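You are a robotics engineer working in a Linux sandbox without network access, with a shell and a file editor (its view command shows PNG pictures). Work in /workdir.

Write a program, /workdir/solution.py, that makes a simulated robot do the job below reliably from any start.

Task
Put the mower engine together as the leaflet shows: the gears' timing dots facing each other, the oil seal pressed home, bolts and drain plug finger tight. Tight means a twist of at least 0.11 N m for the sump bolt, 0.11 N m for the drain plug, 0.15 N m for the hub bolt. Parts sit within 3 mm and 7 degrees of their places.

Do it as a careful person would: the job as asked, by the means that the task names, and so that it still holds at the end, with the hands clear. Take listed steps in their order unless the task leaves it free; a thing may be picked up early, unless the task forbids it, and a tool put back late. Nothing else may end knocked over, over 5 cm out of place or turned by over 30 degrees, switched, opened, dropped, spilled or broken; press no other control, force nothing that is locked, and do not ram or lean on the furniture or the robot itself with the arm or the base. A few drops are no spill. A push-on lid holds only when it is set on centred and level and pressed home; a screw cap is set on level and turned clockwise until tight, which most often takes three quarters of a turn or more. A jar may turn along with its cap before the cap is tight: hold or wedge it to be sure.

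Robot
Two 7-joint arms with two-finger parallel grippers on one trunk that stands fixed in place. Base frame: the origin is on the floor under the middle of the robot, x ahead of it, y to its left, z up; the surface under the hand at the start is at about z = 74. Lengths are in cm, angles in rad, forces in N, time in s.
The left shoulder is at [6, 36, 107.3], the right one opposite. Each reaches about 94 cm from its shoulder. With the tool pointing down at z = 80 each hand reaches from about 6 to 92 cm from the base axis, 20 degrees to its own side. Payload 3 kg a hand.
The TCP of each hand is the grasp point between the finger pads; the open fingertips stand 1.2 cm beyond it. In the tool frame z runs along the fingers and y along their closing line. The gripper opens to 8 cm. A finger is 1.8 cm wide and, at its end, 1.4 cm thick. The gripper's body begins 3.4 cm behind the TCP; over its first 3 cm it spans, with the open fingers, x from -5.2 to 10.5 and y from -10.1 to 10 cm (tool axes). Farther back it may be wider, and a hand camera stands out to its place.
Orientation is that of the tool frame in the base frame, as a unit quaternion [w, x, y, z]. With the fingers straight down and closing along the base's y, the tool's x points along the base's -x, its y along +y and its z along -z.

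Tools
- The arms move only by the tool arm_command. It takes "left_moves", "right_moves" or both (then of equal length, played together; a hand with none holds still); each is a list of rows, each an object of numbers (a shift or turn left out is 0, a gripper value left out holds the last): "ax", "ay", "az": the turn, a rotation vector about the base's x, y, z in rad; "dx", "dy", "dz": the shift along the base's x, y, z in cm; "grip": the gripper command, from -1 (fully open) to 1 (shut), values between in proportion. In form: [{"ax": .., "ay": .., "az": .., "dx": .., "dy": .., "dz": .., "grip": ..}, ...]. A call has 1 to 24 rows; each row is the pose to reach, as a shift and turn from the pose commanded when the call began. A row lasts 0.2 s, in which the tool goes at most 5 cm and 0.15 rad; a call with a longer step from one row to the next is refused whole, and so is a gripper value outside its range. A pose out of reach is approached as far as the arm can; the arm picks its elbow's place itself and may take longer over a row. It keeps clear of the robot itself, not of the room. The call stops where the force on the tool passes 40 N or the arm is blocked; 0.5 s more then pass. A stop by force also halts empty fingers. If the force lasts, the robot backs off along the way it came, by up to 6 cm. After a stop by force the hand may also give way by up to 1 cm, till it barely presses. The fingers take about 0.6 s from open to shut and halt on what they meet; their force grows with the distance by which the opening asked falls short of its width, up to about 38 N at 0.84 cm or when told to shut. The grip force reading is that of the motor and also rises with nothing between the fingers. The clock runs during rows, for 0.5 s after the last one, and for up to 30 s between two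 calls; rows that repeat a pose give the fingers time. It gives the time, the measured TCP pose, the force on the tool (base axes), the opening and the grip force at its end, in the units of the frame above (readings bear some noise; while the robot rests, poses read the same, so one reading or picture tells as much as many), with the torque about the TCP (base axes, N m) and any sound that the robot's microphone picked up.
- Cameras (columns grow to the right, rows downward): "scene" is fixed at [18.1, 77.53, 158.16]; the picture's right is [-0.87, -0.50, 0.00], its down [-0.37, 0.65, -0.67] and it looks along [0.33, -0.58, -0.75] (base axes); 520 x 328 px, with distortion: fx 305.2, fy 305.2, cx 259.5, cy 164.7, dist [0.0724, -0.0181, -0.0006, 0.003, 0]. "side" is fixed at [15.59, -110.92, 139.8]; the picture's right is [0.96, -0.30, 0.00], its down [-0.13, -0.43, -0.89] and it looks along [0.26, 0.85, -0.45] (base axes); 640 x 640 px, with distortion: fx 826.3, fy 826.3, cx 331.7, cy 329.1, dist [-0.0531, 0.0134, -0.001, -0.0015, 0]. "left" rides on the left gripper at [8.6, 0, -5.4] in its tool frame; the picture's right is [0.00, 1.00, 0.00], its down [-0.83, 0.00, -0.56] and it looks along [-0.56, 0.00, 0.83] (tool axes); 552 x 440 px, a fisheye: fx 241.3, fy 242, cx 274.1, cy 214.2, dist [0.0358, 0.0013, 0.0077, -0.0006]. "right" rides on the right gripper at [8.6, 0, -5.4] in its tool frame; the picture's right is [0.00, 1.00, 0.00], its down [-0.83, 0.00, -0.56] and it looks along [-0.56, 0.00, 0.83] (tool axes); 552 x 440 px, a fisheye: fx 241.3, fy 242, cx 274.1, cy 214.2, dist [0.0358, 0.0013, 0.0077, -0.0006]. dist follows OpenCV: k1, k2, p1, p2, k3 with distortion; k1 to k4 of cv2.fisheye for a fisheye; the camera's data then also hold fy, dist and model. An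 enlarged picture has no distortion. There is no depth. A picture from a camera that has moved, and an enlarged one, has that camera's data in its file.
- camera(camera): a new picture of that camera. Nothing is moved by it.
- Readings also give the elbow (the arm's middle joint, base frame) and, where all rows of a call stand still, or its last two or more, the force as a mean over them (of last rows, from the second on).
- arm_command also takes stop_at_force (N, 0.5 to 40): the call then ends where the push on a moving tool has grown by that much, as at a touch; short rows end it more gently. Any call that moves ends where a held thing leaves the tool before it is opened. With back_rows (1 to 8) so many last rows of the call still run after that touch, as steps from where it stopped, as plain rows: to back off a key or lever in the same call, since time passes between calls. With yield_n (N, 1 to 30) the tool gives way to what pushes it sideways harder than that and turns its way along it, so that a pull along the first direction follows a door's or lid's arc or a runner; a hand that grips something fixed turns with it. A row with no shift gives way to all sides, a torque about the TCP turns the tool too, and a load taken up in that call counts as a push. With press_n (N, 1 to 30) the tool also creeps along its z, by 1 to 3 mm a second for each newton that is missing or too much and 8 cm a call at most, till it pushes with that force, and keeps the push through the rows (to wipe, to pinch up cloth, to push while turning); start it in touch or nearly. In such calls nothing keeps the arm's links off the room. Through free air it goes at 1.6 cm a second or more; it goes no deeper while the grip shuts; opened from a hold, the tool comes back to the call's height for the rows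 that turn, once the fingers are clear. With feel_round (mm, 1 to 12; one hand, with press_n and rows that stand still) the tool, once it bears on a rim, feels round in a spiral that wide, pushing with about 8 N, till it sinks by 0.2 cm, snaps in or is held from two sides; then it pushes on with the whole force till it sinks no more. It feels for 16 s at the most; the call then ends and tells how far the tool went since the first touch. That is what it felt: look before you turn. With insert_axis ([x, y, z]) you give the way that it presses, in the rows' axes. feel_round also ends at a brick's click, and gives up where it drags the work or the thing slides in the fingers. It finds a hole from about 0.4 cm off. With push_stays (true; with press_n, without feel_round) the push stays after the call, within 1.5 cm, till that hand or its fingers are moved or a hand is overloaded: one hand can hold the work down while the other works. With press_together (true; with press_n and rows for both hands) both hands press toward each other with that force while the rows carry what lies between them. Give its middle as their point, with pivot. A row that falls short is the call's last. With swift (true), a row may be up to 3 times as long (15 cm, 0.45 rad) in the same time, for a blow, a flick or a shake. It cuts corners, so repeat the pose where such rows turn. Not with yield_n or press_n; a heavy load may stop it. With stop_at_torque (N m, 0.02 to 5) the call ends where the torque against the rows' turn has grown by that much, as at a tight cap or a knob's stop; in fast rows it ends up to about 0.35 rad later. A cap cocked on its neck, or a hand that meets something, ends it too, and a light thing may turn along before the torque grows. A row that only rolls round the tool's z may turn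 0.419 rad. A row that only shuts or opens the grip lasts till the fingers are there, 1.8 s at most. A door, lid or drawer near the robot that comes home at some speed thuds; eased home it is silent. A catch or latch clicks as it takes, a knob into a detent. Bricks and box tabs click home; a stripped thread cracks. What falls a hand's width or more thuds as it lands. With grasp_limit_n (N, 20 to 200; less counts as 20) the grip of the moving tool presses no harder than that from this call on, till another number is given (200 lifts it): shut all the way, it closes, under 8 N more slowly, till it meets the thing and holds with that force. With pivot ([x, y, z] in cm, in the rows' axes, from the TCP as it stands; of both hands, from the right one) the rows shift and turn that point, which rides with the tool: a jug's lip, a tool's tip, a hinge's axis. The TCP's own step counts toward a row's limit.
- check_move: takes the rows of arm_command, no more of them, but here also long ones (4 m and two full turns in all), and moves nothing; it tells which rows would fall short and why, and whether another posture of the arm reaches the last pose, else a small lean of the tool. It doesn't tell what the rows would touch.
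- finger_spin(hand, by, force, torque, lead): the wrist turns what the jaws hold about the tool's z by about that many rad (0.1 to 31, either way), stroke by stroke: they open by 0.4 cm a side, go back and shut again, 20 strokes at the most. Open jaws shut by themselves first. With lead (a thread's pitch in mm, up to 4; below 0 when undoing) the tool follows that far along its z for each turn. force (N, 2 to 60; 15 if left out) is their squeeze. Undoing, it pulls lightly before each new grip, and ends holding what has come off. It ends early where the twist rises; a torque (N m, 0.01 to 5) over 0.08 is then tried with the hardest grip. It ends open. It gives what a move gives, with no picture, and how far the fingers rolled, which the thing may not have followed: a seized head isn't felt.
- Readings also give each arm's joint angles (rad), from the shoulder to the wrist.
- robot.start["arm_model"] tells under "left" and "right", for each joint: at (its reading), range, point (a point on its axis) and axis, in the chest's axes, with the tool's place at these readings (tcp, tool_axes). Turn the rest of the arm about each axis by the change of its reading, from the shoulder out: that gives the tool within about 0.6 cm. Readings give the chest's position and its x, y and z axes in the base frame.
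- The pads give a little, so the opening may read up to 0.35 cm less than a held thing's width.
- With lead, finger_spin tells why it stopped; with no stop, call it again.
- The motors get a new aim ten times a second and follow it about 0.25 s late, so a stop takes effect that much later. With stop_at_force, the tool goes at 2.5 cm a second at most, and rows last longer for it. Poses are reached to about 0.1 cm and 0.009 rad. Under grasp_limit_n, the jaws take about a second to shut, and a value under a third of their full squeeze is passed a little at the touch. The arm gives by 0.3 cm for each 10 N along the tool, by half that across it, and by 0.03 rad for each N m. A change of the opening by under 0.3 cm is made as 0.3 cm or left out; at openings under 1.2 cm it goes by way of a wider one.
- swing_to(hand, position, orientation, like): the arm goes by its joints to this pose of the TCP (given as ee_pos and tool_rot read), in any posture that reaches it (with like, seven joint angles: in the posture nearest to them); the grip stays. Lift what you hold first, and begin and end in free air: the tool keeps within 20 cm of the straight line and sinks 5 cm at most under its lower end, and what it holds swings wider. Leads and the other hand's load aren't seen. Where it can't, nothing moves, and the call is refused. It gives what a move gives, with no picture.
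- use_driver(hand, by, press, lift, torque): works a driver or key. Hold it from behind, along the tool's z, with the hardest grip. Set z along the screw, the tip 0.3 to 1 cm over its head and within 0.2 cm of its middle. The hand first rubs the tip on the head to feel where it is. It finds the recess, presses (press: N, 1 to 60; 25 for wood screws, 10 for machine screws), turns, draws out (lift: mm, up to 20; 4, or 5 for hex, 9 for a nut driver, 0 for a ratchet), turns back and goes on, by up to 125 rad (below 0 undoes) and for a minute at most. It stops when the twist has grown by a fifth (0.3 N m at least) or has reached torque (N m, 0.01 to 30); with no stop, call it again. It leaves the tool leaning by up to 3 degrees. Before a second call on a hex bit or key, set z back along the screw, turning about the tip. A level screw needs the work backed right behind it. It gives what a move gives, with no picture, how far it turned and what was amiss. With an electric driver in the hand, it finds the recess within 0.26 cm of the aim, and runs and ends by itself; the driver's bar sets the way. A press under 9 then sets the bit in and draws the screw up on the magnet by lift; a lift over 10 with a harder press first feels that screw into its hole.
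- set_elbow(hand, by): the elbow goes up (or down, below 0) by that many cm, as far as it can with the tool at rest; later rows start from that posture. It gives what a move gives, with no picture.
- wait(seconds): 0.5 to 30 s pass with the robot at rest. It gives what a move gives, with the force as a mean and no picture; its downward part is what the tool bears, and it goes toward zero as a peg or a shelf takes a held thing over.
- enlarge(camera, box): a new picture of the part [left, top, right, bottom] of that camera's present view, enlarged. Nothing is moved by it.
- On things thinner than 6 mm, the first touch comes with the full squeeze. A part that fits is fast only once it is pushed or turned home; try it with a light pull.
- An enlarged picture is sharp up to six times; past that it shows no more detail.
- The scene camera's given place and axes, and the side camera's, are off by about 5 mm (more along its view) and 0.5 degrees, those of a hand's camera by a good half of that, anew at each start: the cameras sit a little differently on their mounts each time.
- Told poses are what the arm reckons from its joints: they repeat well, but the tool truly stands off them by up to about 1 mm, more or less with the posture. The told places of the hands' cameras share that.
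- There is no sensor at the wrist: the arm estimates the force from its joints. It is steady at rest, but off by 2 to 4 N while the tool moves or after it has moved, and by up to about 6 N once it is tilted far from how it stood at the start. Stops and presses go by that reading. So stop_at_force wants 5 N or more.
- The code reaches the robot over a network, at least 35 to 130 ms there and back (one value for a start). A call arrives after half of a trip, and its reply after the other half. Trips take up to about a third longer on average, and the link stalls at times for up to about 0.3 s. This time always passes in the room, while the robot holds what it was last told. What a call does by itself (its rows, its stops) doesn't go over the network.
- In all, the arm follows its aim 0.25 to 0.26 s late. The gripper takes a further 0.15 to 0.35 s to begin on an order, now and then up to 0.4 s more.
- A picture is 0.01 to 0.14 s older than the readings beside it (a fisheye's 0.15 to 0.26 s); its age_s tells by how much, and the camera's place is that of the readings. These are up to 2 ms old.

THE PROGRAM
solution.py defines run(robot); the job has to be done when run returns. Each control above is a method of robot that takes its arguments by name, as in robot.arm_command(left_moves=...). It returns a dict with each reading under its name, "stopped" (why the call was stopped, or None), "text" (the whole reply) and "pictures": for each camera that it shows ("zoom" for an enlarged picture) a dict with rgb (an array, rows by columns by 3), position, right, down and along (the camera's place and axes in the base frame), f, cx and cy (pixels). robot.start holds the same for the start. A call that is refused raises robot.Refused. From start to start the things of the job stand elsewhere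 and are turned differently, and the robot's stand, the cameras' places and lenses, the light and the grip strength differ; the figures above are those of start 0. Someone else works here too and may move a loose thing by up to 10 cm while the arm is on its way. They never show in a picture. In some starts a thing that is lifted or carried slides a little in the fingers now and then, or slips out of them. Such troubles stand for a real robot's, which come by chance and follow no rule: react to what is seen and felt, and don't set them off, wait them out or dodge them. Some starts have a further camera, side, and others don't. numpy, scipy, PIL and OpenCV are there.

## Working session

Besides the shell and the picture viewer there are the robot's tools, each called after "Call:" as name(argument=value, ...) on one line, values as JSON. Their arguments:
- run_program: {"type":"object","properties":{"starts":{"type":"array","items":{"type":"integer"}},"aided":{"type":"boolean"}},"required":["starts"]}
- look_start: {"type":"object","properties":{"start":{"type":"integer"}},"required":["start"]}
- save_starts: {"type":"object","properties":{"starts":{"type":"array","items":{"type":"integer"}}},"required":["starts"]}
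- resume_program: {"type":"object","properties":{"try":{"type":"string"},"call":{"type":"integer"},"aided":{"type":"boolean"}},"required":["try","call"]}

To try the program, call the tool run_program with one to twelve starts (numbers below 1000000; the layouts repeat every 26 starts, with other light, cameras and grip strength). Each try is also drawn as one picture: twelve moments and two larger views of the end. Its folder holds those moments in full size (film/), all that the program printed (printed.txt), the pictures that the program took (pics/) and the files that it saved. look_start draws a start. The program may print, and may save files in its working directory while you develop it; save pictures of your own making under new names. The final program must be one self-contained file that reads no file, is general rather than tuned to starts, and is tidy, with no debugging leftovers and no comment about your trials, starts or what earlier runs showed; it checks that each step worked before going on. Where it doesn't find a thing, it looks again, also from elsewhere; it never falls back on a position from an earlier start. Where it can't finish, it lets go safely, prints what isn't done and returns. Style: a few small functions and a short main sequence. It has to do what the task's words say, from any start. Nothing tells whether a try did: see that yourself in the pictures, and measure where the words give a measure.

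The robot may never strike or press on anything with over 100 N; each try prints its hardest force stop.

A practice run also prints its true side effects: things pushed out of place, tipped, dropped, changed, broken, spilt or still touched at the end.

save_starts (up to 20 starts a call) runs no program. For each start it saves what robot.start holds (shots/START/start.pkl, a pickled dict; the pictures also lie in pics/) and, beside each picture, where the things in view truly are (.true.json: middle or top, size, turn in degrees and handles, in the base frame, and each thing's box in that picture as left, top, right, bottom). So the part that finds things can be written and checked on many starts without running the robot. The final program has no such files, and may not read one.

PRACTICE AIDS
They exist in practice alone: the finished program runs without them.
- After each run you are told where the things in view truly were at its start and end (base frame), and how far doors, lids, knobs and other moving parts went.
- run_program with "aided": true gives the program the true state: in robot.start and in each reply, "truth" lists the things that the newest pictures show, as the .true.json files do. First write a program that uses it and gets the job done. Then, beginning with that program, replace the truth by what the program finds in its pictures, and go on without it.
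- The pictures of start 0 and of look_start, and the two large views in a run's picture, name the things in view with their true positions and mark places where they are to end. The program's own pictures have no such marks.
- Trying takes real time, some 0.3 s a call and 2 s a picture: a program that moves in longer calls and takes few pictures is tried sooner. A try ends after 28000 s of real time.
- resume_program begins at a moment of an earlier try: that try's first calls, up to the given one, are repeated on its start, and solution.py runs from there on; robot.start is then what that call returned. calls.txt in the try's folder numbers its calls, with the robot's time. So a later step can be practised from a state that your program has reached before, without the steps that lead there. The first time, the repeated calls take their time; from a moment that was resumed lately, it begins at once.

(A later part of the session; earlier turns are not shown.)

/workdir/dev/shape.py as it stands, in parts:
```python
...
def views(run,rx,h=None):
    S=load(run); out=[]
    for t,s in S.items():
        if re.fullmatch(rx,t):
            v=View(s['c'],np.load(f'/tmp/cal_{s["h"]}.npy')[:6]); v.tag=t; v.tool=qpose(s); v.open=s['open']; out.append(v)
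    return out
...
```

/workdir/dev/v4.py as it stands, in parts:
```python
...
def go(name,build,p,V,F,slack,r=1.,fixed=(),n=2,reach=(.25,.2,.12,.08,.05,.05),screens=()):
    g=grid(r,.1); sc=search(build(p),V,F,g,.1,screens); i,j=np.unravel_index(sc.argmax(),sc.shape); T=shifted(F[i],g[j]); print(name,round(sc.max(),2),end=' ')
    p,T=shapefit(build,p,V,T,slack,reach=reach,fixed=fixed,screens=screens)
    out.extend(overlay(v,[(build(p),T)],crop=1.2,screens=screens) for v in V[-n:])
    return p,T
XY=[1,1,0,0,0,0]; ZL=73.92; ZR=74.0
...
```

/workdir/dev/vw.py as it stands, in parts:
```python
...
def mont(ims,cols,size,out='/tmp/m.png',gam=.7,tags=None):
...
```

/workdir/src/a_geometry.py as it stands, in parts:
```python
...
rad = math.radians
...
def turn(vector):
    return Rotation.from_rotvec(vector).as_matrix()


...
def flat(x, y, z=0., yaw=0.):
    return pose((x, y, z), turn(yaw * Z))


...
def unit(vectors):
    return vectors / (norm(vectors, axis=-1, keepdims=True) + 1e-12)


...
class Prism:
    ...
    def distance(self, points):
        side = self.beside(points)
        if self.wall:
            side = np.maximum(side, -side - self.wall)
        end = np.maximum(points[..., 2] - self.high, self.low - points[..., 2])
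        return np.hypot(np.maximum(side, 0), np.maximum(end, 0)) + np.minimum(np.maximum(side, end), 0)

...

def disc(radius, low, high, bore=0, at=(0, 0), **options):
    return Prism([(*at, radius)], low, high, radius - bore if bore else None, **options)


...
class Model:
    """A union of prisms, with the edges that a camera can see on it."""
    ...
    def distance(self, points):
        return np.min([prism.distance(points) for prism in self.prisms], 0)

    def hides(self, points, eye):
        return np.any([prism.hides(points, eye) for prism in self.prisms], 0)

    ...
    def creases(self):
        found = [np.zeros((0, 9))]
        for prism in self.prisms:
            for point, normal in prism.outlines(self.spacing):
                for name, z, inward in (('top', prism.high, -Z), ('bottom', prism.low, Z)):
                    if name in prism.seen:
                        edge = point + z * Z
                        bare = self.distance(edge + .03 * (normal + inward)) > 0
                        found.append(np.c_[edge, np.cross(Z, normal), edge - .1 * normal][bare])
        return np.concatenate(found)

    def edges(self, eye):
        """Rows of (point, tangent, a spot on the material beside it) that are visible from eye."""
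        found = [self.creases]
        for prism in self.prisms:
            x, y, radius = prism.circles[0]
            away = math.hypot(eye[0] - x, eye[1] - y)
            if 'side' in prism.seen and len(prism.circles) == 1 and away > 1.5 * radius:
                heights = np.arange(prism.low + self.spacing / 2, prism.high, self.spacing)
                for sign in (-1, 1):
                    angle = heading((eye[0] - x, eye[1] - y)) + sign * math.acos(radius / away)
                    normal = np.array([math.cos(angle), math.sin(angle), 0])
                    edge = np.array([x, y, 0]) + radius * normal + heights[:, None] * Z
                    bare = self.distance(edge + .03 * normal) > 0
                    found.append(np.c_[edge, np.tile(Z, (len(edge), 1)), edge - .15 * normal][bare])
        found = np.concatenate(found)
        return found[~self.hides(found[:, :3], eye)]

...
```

View /tmp/m.png

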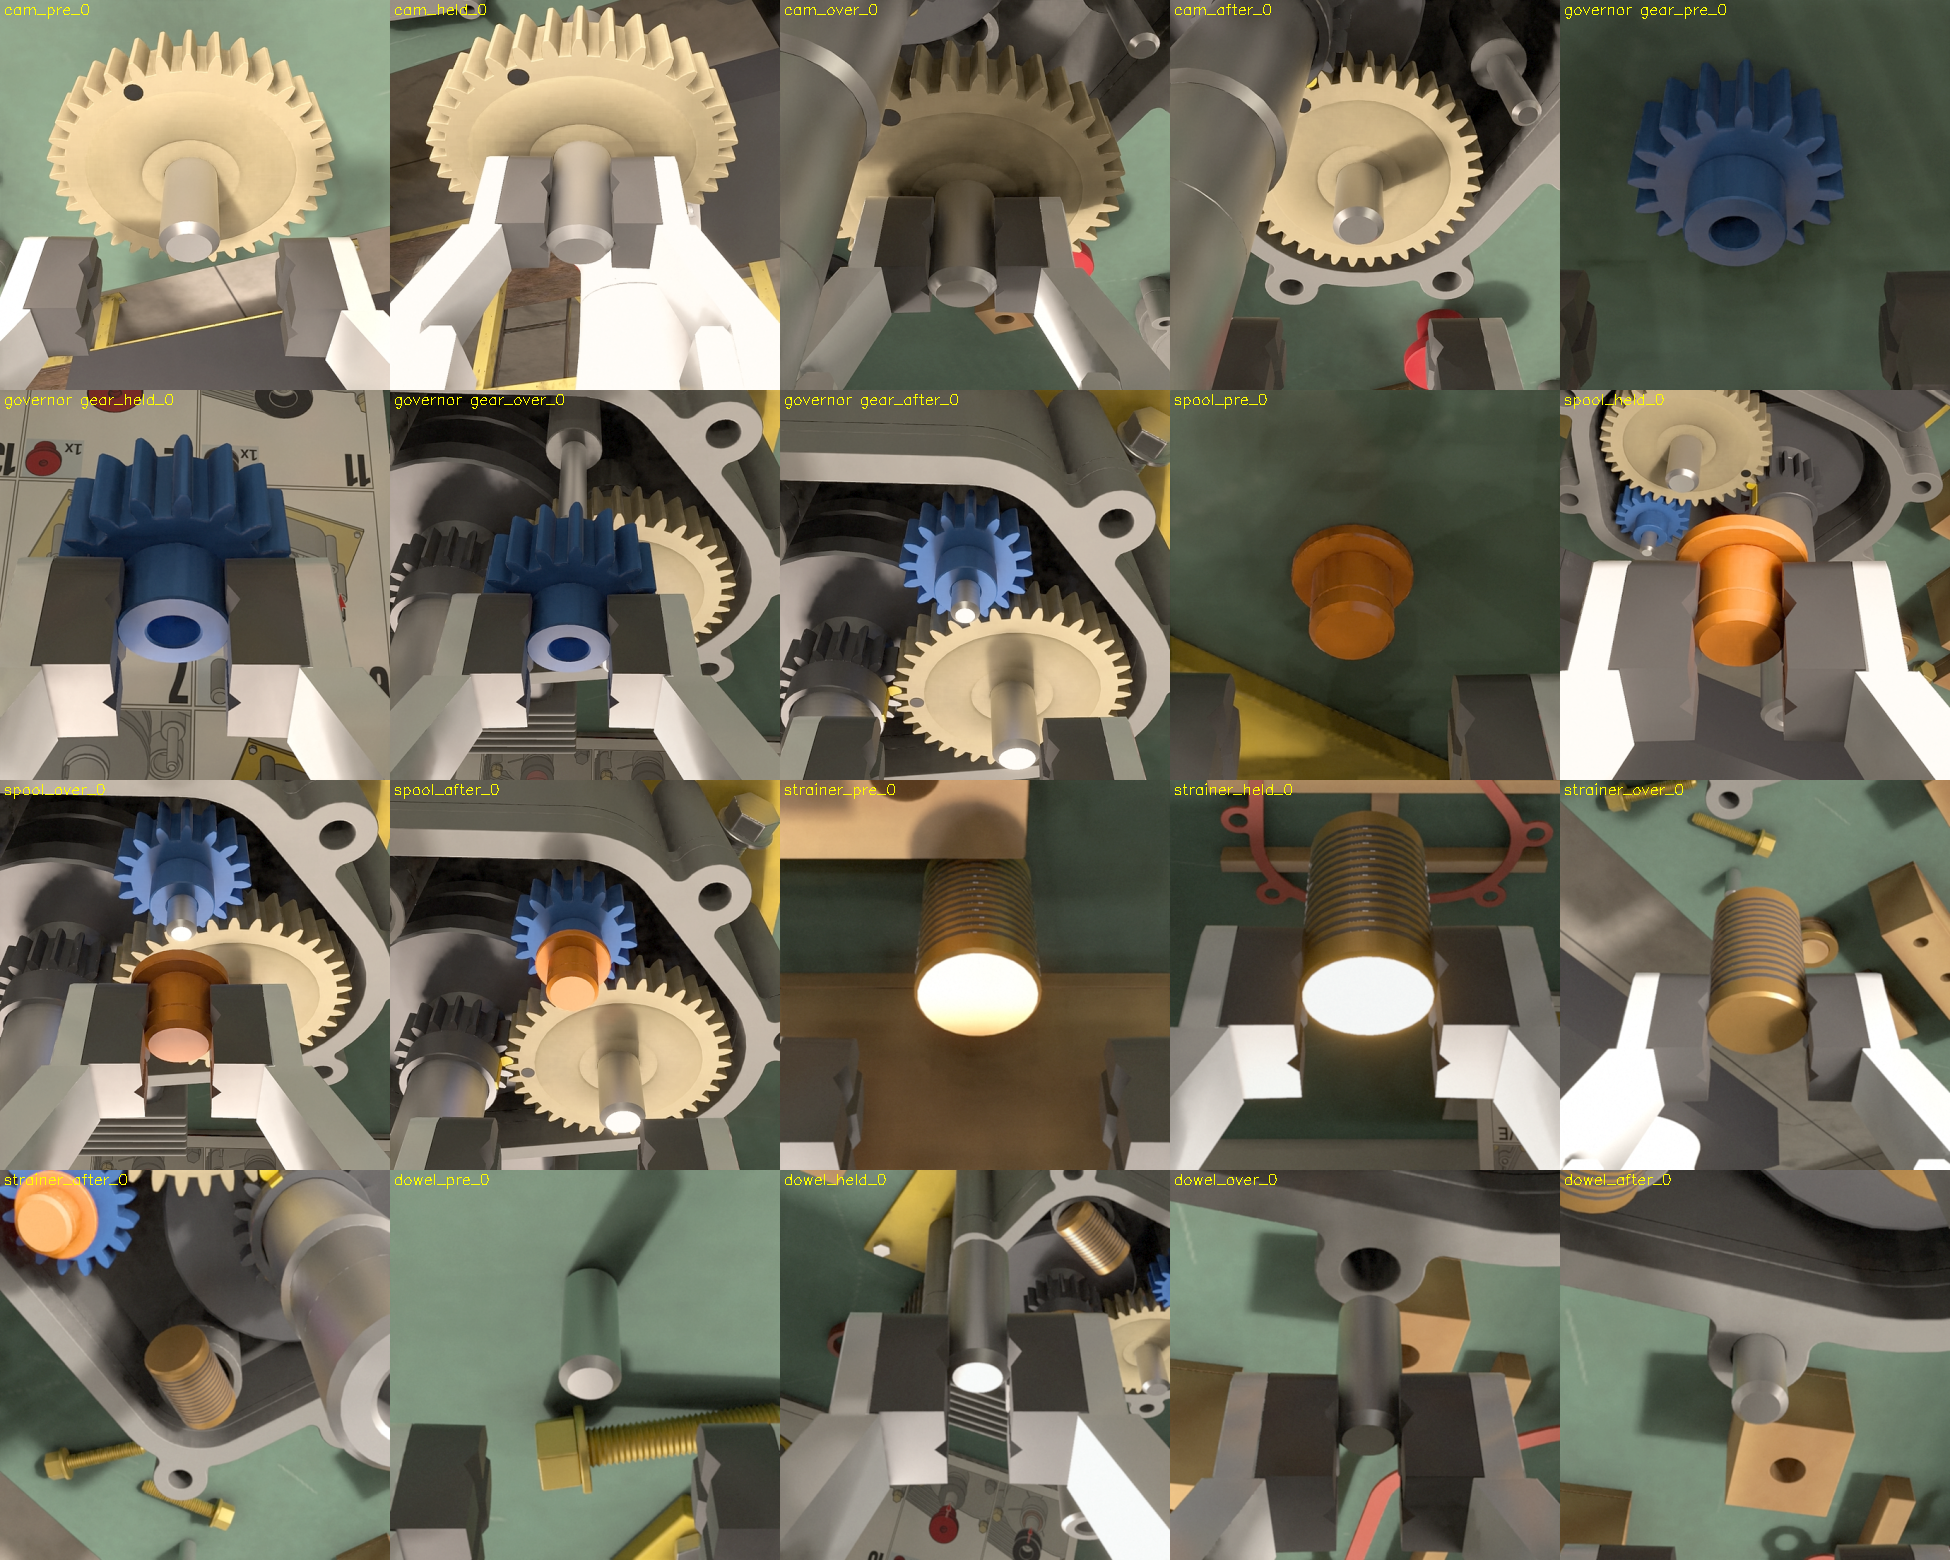

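```bash
cd /workdir/src; python3 - <<'E'
s=open('a_geometry.py').read()
s=s.replace('''def disc(radius, low''','''class Gear(Prism):
    """A toothed disc; flank lists (radius, half width) from a tooth's root to its tip."""

    def __init__(self, count, first, flank, low, high):
        super().__init__([(0, 0, flank[-1][0] - .1)], low, high, seen='top')
        self.count, self.first, self.flank = count, first, np.array(flank)

    def outlines(self, spacing):
        side = np.c_[self.flank, 0 * self.flank[:, 0]]
        side = np.r_[side * [1, -1, 1], side[::-1]]
        point, normal = (side[1:] + side[:-1]) / 2, np.cross(unit(side[1:] - side[:-1]), Z)
        turns = turn((self.first + np.arange(self.count) * 2 * math.pi / self.count)[:, None] * Z)
        yield (point @ turns.mT).reshape(-1, 3), (normal @ turns.mT).reshape(-1, 3)


def disc(radius, low''')
s=s.replace('''                        bare = self.distance(edge + .03 * (normal + inward)) > 0
''','''                        bare = self.bare(edge + .03 * (normal + inward), prism)
''').replace('''                    bare = self.distance(edge + .03 * normal) > 0
''','''                    bare = self.bare(edge + .03 * normal, prism)
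''').replace('''    def hides(self, points, eye):
        return np.any(''','''    def bare(self, points, owner):
        return np.all([(prism is owner) | (prism.distance(points) > 0) for prism in self.prisms], 0)

    def hides(self, points, eye):
        return np.any(''')
open('a_geometry.py','w').write(s)
E
cd ../dev; cat > v10.py <<'E'
from v4 import *
def fl(p): return [(p['r0'],p['w0']),(p['r1'],p['w1']),(p['r2'],p['w2'])]
S=[1,1,0,0,0,.1]
go('cam',lambda p:Model([Gear(36,rad(5),fl(p),4.7,p['z']),disc(p['ring'],4.7,p['z']+.0,seen='top'),disc(p['s'],5.5,p['c'],seen='top side'),disc(p['t'],7,p['h'],seen='top')],.1),dict(r0=3.33,w0=.17,r1=3.6,w1=.13,r2=3.77,w2=.05,z=5.8,ring=2.8,s=.7,c=7.82,t=.52,h=8),views('005_start0',r'cam[01]_0')+views('009_start0','cam_pre_0'),[flat(45.2,25.7,ZL,rad(a)) for a in range(0,10,2)],S,.3,n=3,reach=(.1,.08,.05,.05))
go('crank',lambda p:Model([Gear(18,rad(10),fl(p),0,p['z']),disc(p['s'],p['z'],p['h'],p['b'],seen='top side')],.1),dict(r0=1.58,w0=.17,r1=1.8,w1=.13,r2=1.98,w2=.05,z=1.1,s=1.55,h=2.2,b=1.27),views('005_start0',r'crank._0')+views('006_start0','pre2?_0'),[flat(74.5,35.2,ZL,rad(a)) for a in range(0,20,2)],S,.3,n=5,reach=(.1,.08,.05,.05))
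go('gov',lambda p:Model([Gear(16,0,fl(p),0,p['z']),disc(p['s'],p['z'],p['h'],p['b'])],.1),dict(r0=1.38,w0=.17,r1=1.6,w1=.13,r2=1.78,w2=.05,z=1.15,s=.8,h=2.1,b=.38),views('005_start0',r'gov._0')+views('009_start0','governor gear_pre_0'),[flat(70.9,15.2,ZL,rad(a)) for a in range(0,23,2)],S,.3,n=2,reach=(.1,.08,.05,.05))
go('spool',lambda p:Model([disc(p['R'],0,p['f']),disc(p['r'],p['f'],p['c']),disc(p['t'],1,p['h'],seen='top')],.08),dict(R=1,f=.22,r=.65,c=1.32,t=.58,h=1.4),views('005_start0',r'spool._0')+views('009_start0','spool_pre_0'),[flat(64.6,13.3,ZL)],XY,.3,n=2,reach=(.1,.08,.05,.05))
mont(out,4,490)
E
python3 v10.py
```

```text
cam 0.95 {'r0': 3.33, 'w0': 0.174, 'r1': 3.6, 'w1': 0.132, 'r2': 3.767, 'w2': 0.048, 'z': 5.812, 'ring': 2.8, 's': 0.726, 'c': 7.857, 't': 0.525, 'h': 8.016} weak: ['r0', 'w0', 'r1', 'w1', 'w2', 'ring'] [45.163 25.631 73.92 ] yaw 4.04 axis [0. 0. 1.]
crank 0.96 {'r0': 1.577, 'w0': 0.164, 'r1': 1.802, 'w1': 0.134, 'r2': 1.982, 'w2': 0.06, 'z': 1.211, 's': 1.554, 'h': 2.188, 'b': 1.267} weak: ['r0', 'w0', 'r1', 'w1', 'w2'] [74.433 35.128 73.92 ] yaw 6.09 axis [0. 0. 1.]
gov 0.99 {'r0': 1.377, 'w0': 0.152, 'r1': 1.6, 'w1': 0.119, 'r2': 1.773, 'w2': 0.057, 'z': 1.168, 's': 0.796, 'h': 2.053, 'b': 0.374} weak: ['r0', 'w0', 'r1', 'w1', 'w2'] [70.904 15.208 73.92 ] yaw 17.37 axis [0. 0. 1.]
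spool 0.81 {'R': 0.998, 'f': 0.231, 'r': 0.651, 'c': 1.31, 't': 0.55, 'h': 1.414} weak: [] [64.603 13.244 73.92 ] yaw 0.00 axis [0. 0. 1.]
```

View /tmp/m.png

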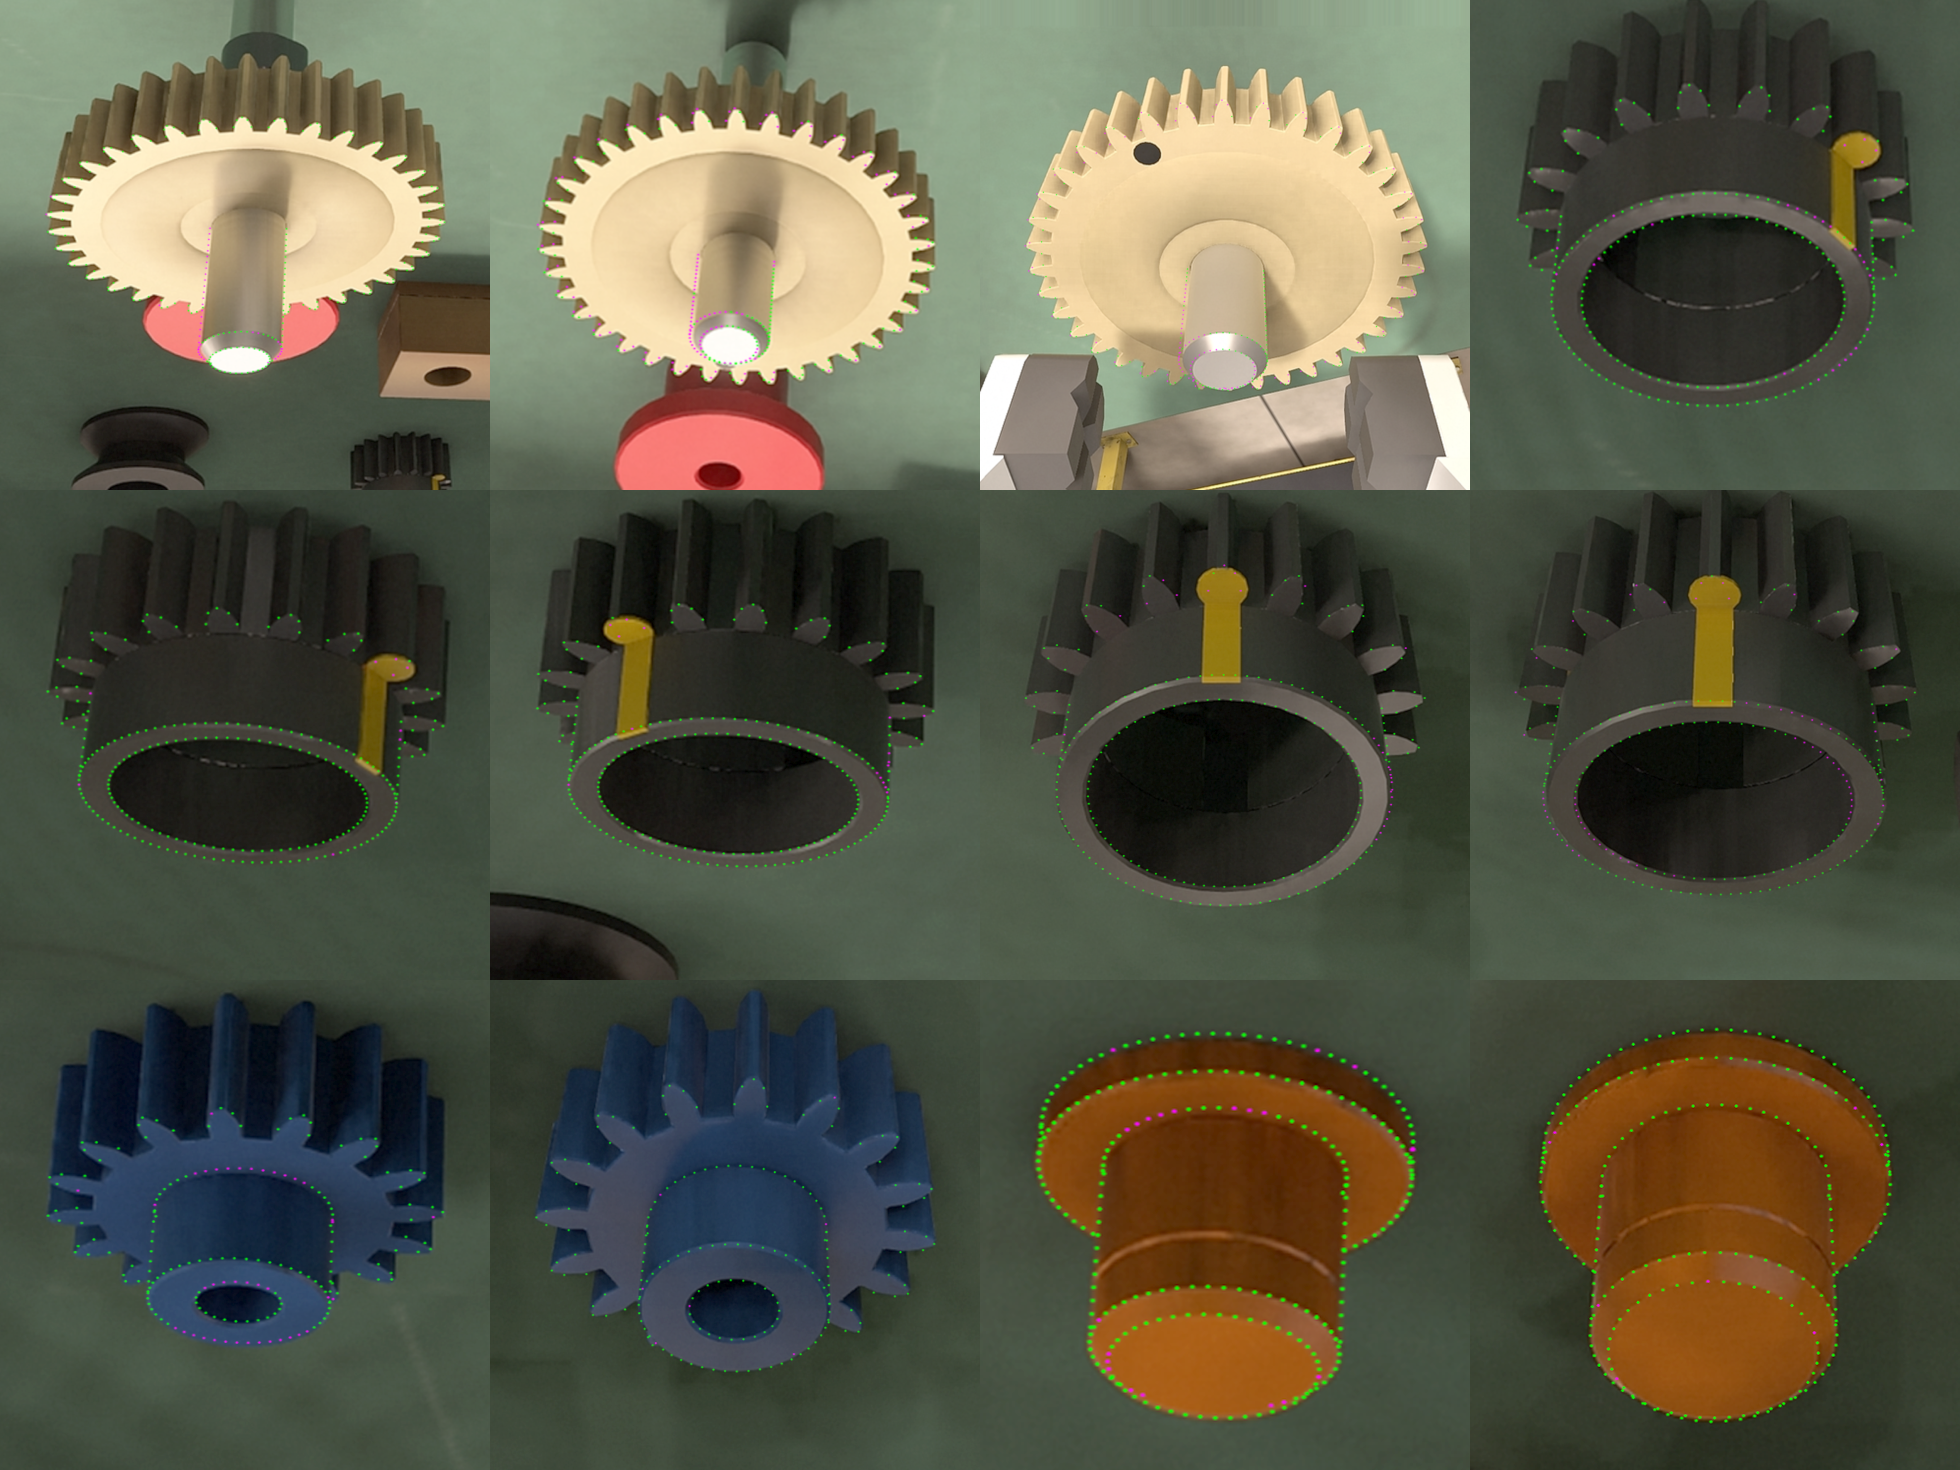

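```bash
cd /workdir && ls -la . src dev runs shots 2>/dev/null | head -120
```

```text
.:
total 44
drwxr-xr-x  8 agent agent 4096 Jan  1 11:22 .
drwxr-xr-x 22 root  root  4096 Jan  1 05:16 ..
drwxr-xr-x  2 agent agent 4096 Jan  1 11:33 dev
drwxr-xr-x  2 agent agent 4096 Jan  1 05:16 pics
drwxr-xr-x 11 agent agent 4096 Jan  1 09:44 runs
drwxr-xr-x 15 agent agent 4096 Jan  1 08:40 shots
-rw-r--r--  1 agent agent 7410 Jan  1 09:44 solution.py
drwxr-xr-x  2 agent agent 4096 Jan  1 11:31 src
drwxr-xr-x  3 agent agent 4096 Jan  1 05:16 start0

dev:
total 104
drwxr-xr-x 2 agent agent 4096 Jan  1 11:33 .
drwxr-xr-x 8 agent agent 4096 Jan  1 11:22 ..
-rw-r--r-- 1 agent agent 3784 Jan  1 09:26 ba.py
-rw-r--r-- 1 agent agent 5467 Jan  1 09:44 base.py
-rw-r--r-- 1 agent agent  584 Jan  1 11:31 k1.py
-rw-r--r-- 1 agent agent 1791 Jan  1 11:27 lib.py
-rw-r--r-- 1 agent agent  757 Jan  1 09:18 mont.py
-rw-r--r-- 1 agent agent 2726 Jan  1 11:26 shape.py
-rw-r--r-- 1 agent agent  578 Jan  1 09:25 t1.py
-rw-r--r-- 1 agent agent 1570 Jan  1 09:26 t2.py
-rw-r--r-- 1 agent agent 1113 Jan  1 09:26 t3.py
-rw-r--r-- 1 agent agent 1325 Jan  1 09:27 t4.py
-rw-r--r-- 1 agent agent 1123 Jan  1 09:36 t5.py
-rw-r--r-- 1 agent agent 1632 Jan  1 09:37 t6.py
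-rw-r--r-- 1 agent agent  547 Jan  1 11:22 v1.py
-rw-r--r-- 1 agent agent 1470 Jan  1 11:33 v10.py
-rw-r--r-- 1 agent agent 1090 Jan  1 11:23 v2.py
-rw-r--r-- 1 agent agent 1516 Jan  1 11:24 v3.py
-rw-r--r-- 1 agent agent 2902 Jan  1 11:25 v4.py
-rw-r--r-- 1 agent agent  173 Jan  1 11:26 v5.py
-rw-r--r-- 1 agent agent 1736 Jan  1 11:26 v6.py
-rw-r--r-- 1 agent agent  264 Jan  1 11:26 v7.py
-rw-r--r-- 1 agent agent 1524 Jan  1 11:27 v8.py
-rw-r--r-- 1 agent agent  457 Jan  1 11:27 v9.py
-rw-r--r-- 1 agent agent 1006 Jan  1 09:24 vw.py

runs:
total 44
drwxr-xr-x 11 agent agent 4096 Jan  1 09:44 .
drwxr-xr-x  8 agent agent 4096 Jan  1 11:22 ..
drwxr-xr-x  3 agent agent 4096 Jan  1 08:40 002_start1
drwxr-xr-x  4 agent agent 4096 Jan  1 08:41 003_start0
drwxr-xr-x  4 agent agent 4096 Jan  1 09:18 004_start0
drwxr-xr-x  4 agent agent 4096 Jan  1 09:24 005_start0
drwxr-xr-x  4 agent agent 4096 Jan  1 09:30 006_start0
drwxr-xr-x  4 agent agent 4096 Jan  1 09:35 007_start0
drwxr-xr-x  4 agent agent 4096 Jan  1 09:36 008_start0
drwxr-xr-x  4 agent agent 4096 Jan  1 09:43 009_start0
drwxr-xr-x  4 agent agent 4096 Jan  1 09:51 010_start0

shots:
total 60
drwxr-xr-x 15 agent agent 4096 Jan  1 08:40 .
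drwxr-xr-x  8 agent agent 4096 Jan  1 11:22 ..
drwxr-xr-x  3 agent agent 4096 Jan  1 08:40 0
drwxr-xr-x  3 agent agent 4096 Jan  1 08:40 1
drwxr-xr-x  3 agent agent 4096 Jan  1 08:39 10
drwxr-xr-x  3 agent agent 4096 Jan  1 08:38 11
drwxr-xr-x  3 agent agent 4096 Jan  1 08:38 12
drwxr-xr-x  3 agent agent 4096 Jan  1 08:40 2
drwxr-xr-x  3 agent agent 4096 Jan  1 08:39 3
drwxr-xr-x  3 agent agent 4096 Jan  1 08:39 4
drwxr-xr-x  3 agent agent 4096 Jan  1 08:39 5
drwxr-xr-x  3 agent agent 4096 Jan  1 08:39 6
drwxr-xr-x  3 agent agent 4096 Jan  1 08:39 7
drwxr-xr-x  3 agent agent 4096 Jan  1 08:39 8
drwxr-xr-x  3 agent agent 4096 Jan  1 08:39 9

src:
total 44
drwxr-xr-x 2 agent agent 4096 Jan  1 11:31 .
drwxr-xr-x 8 agent agent 4096 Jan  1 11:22 ..
-rw-r--r-- 1 agent agent 8925 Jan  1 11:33 a_geometry.py
-rw-r--r-- 1 agent agent 4725 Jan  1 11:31 b_models.py
-rw-r--r-- 1 agent agent 7747 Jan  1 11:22 c_vision.py
-rw-r--r-- 1 agent agent 7134 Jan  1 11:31 d_arms.py
```

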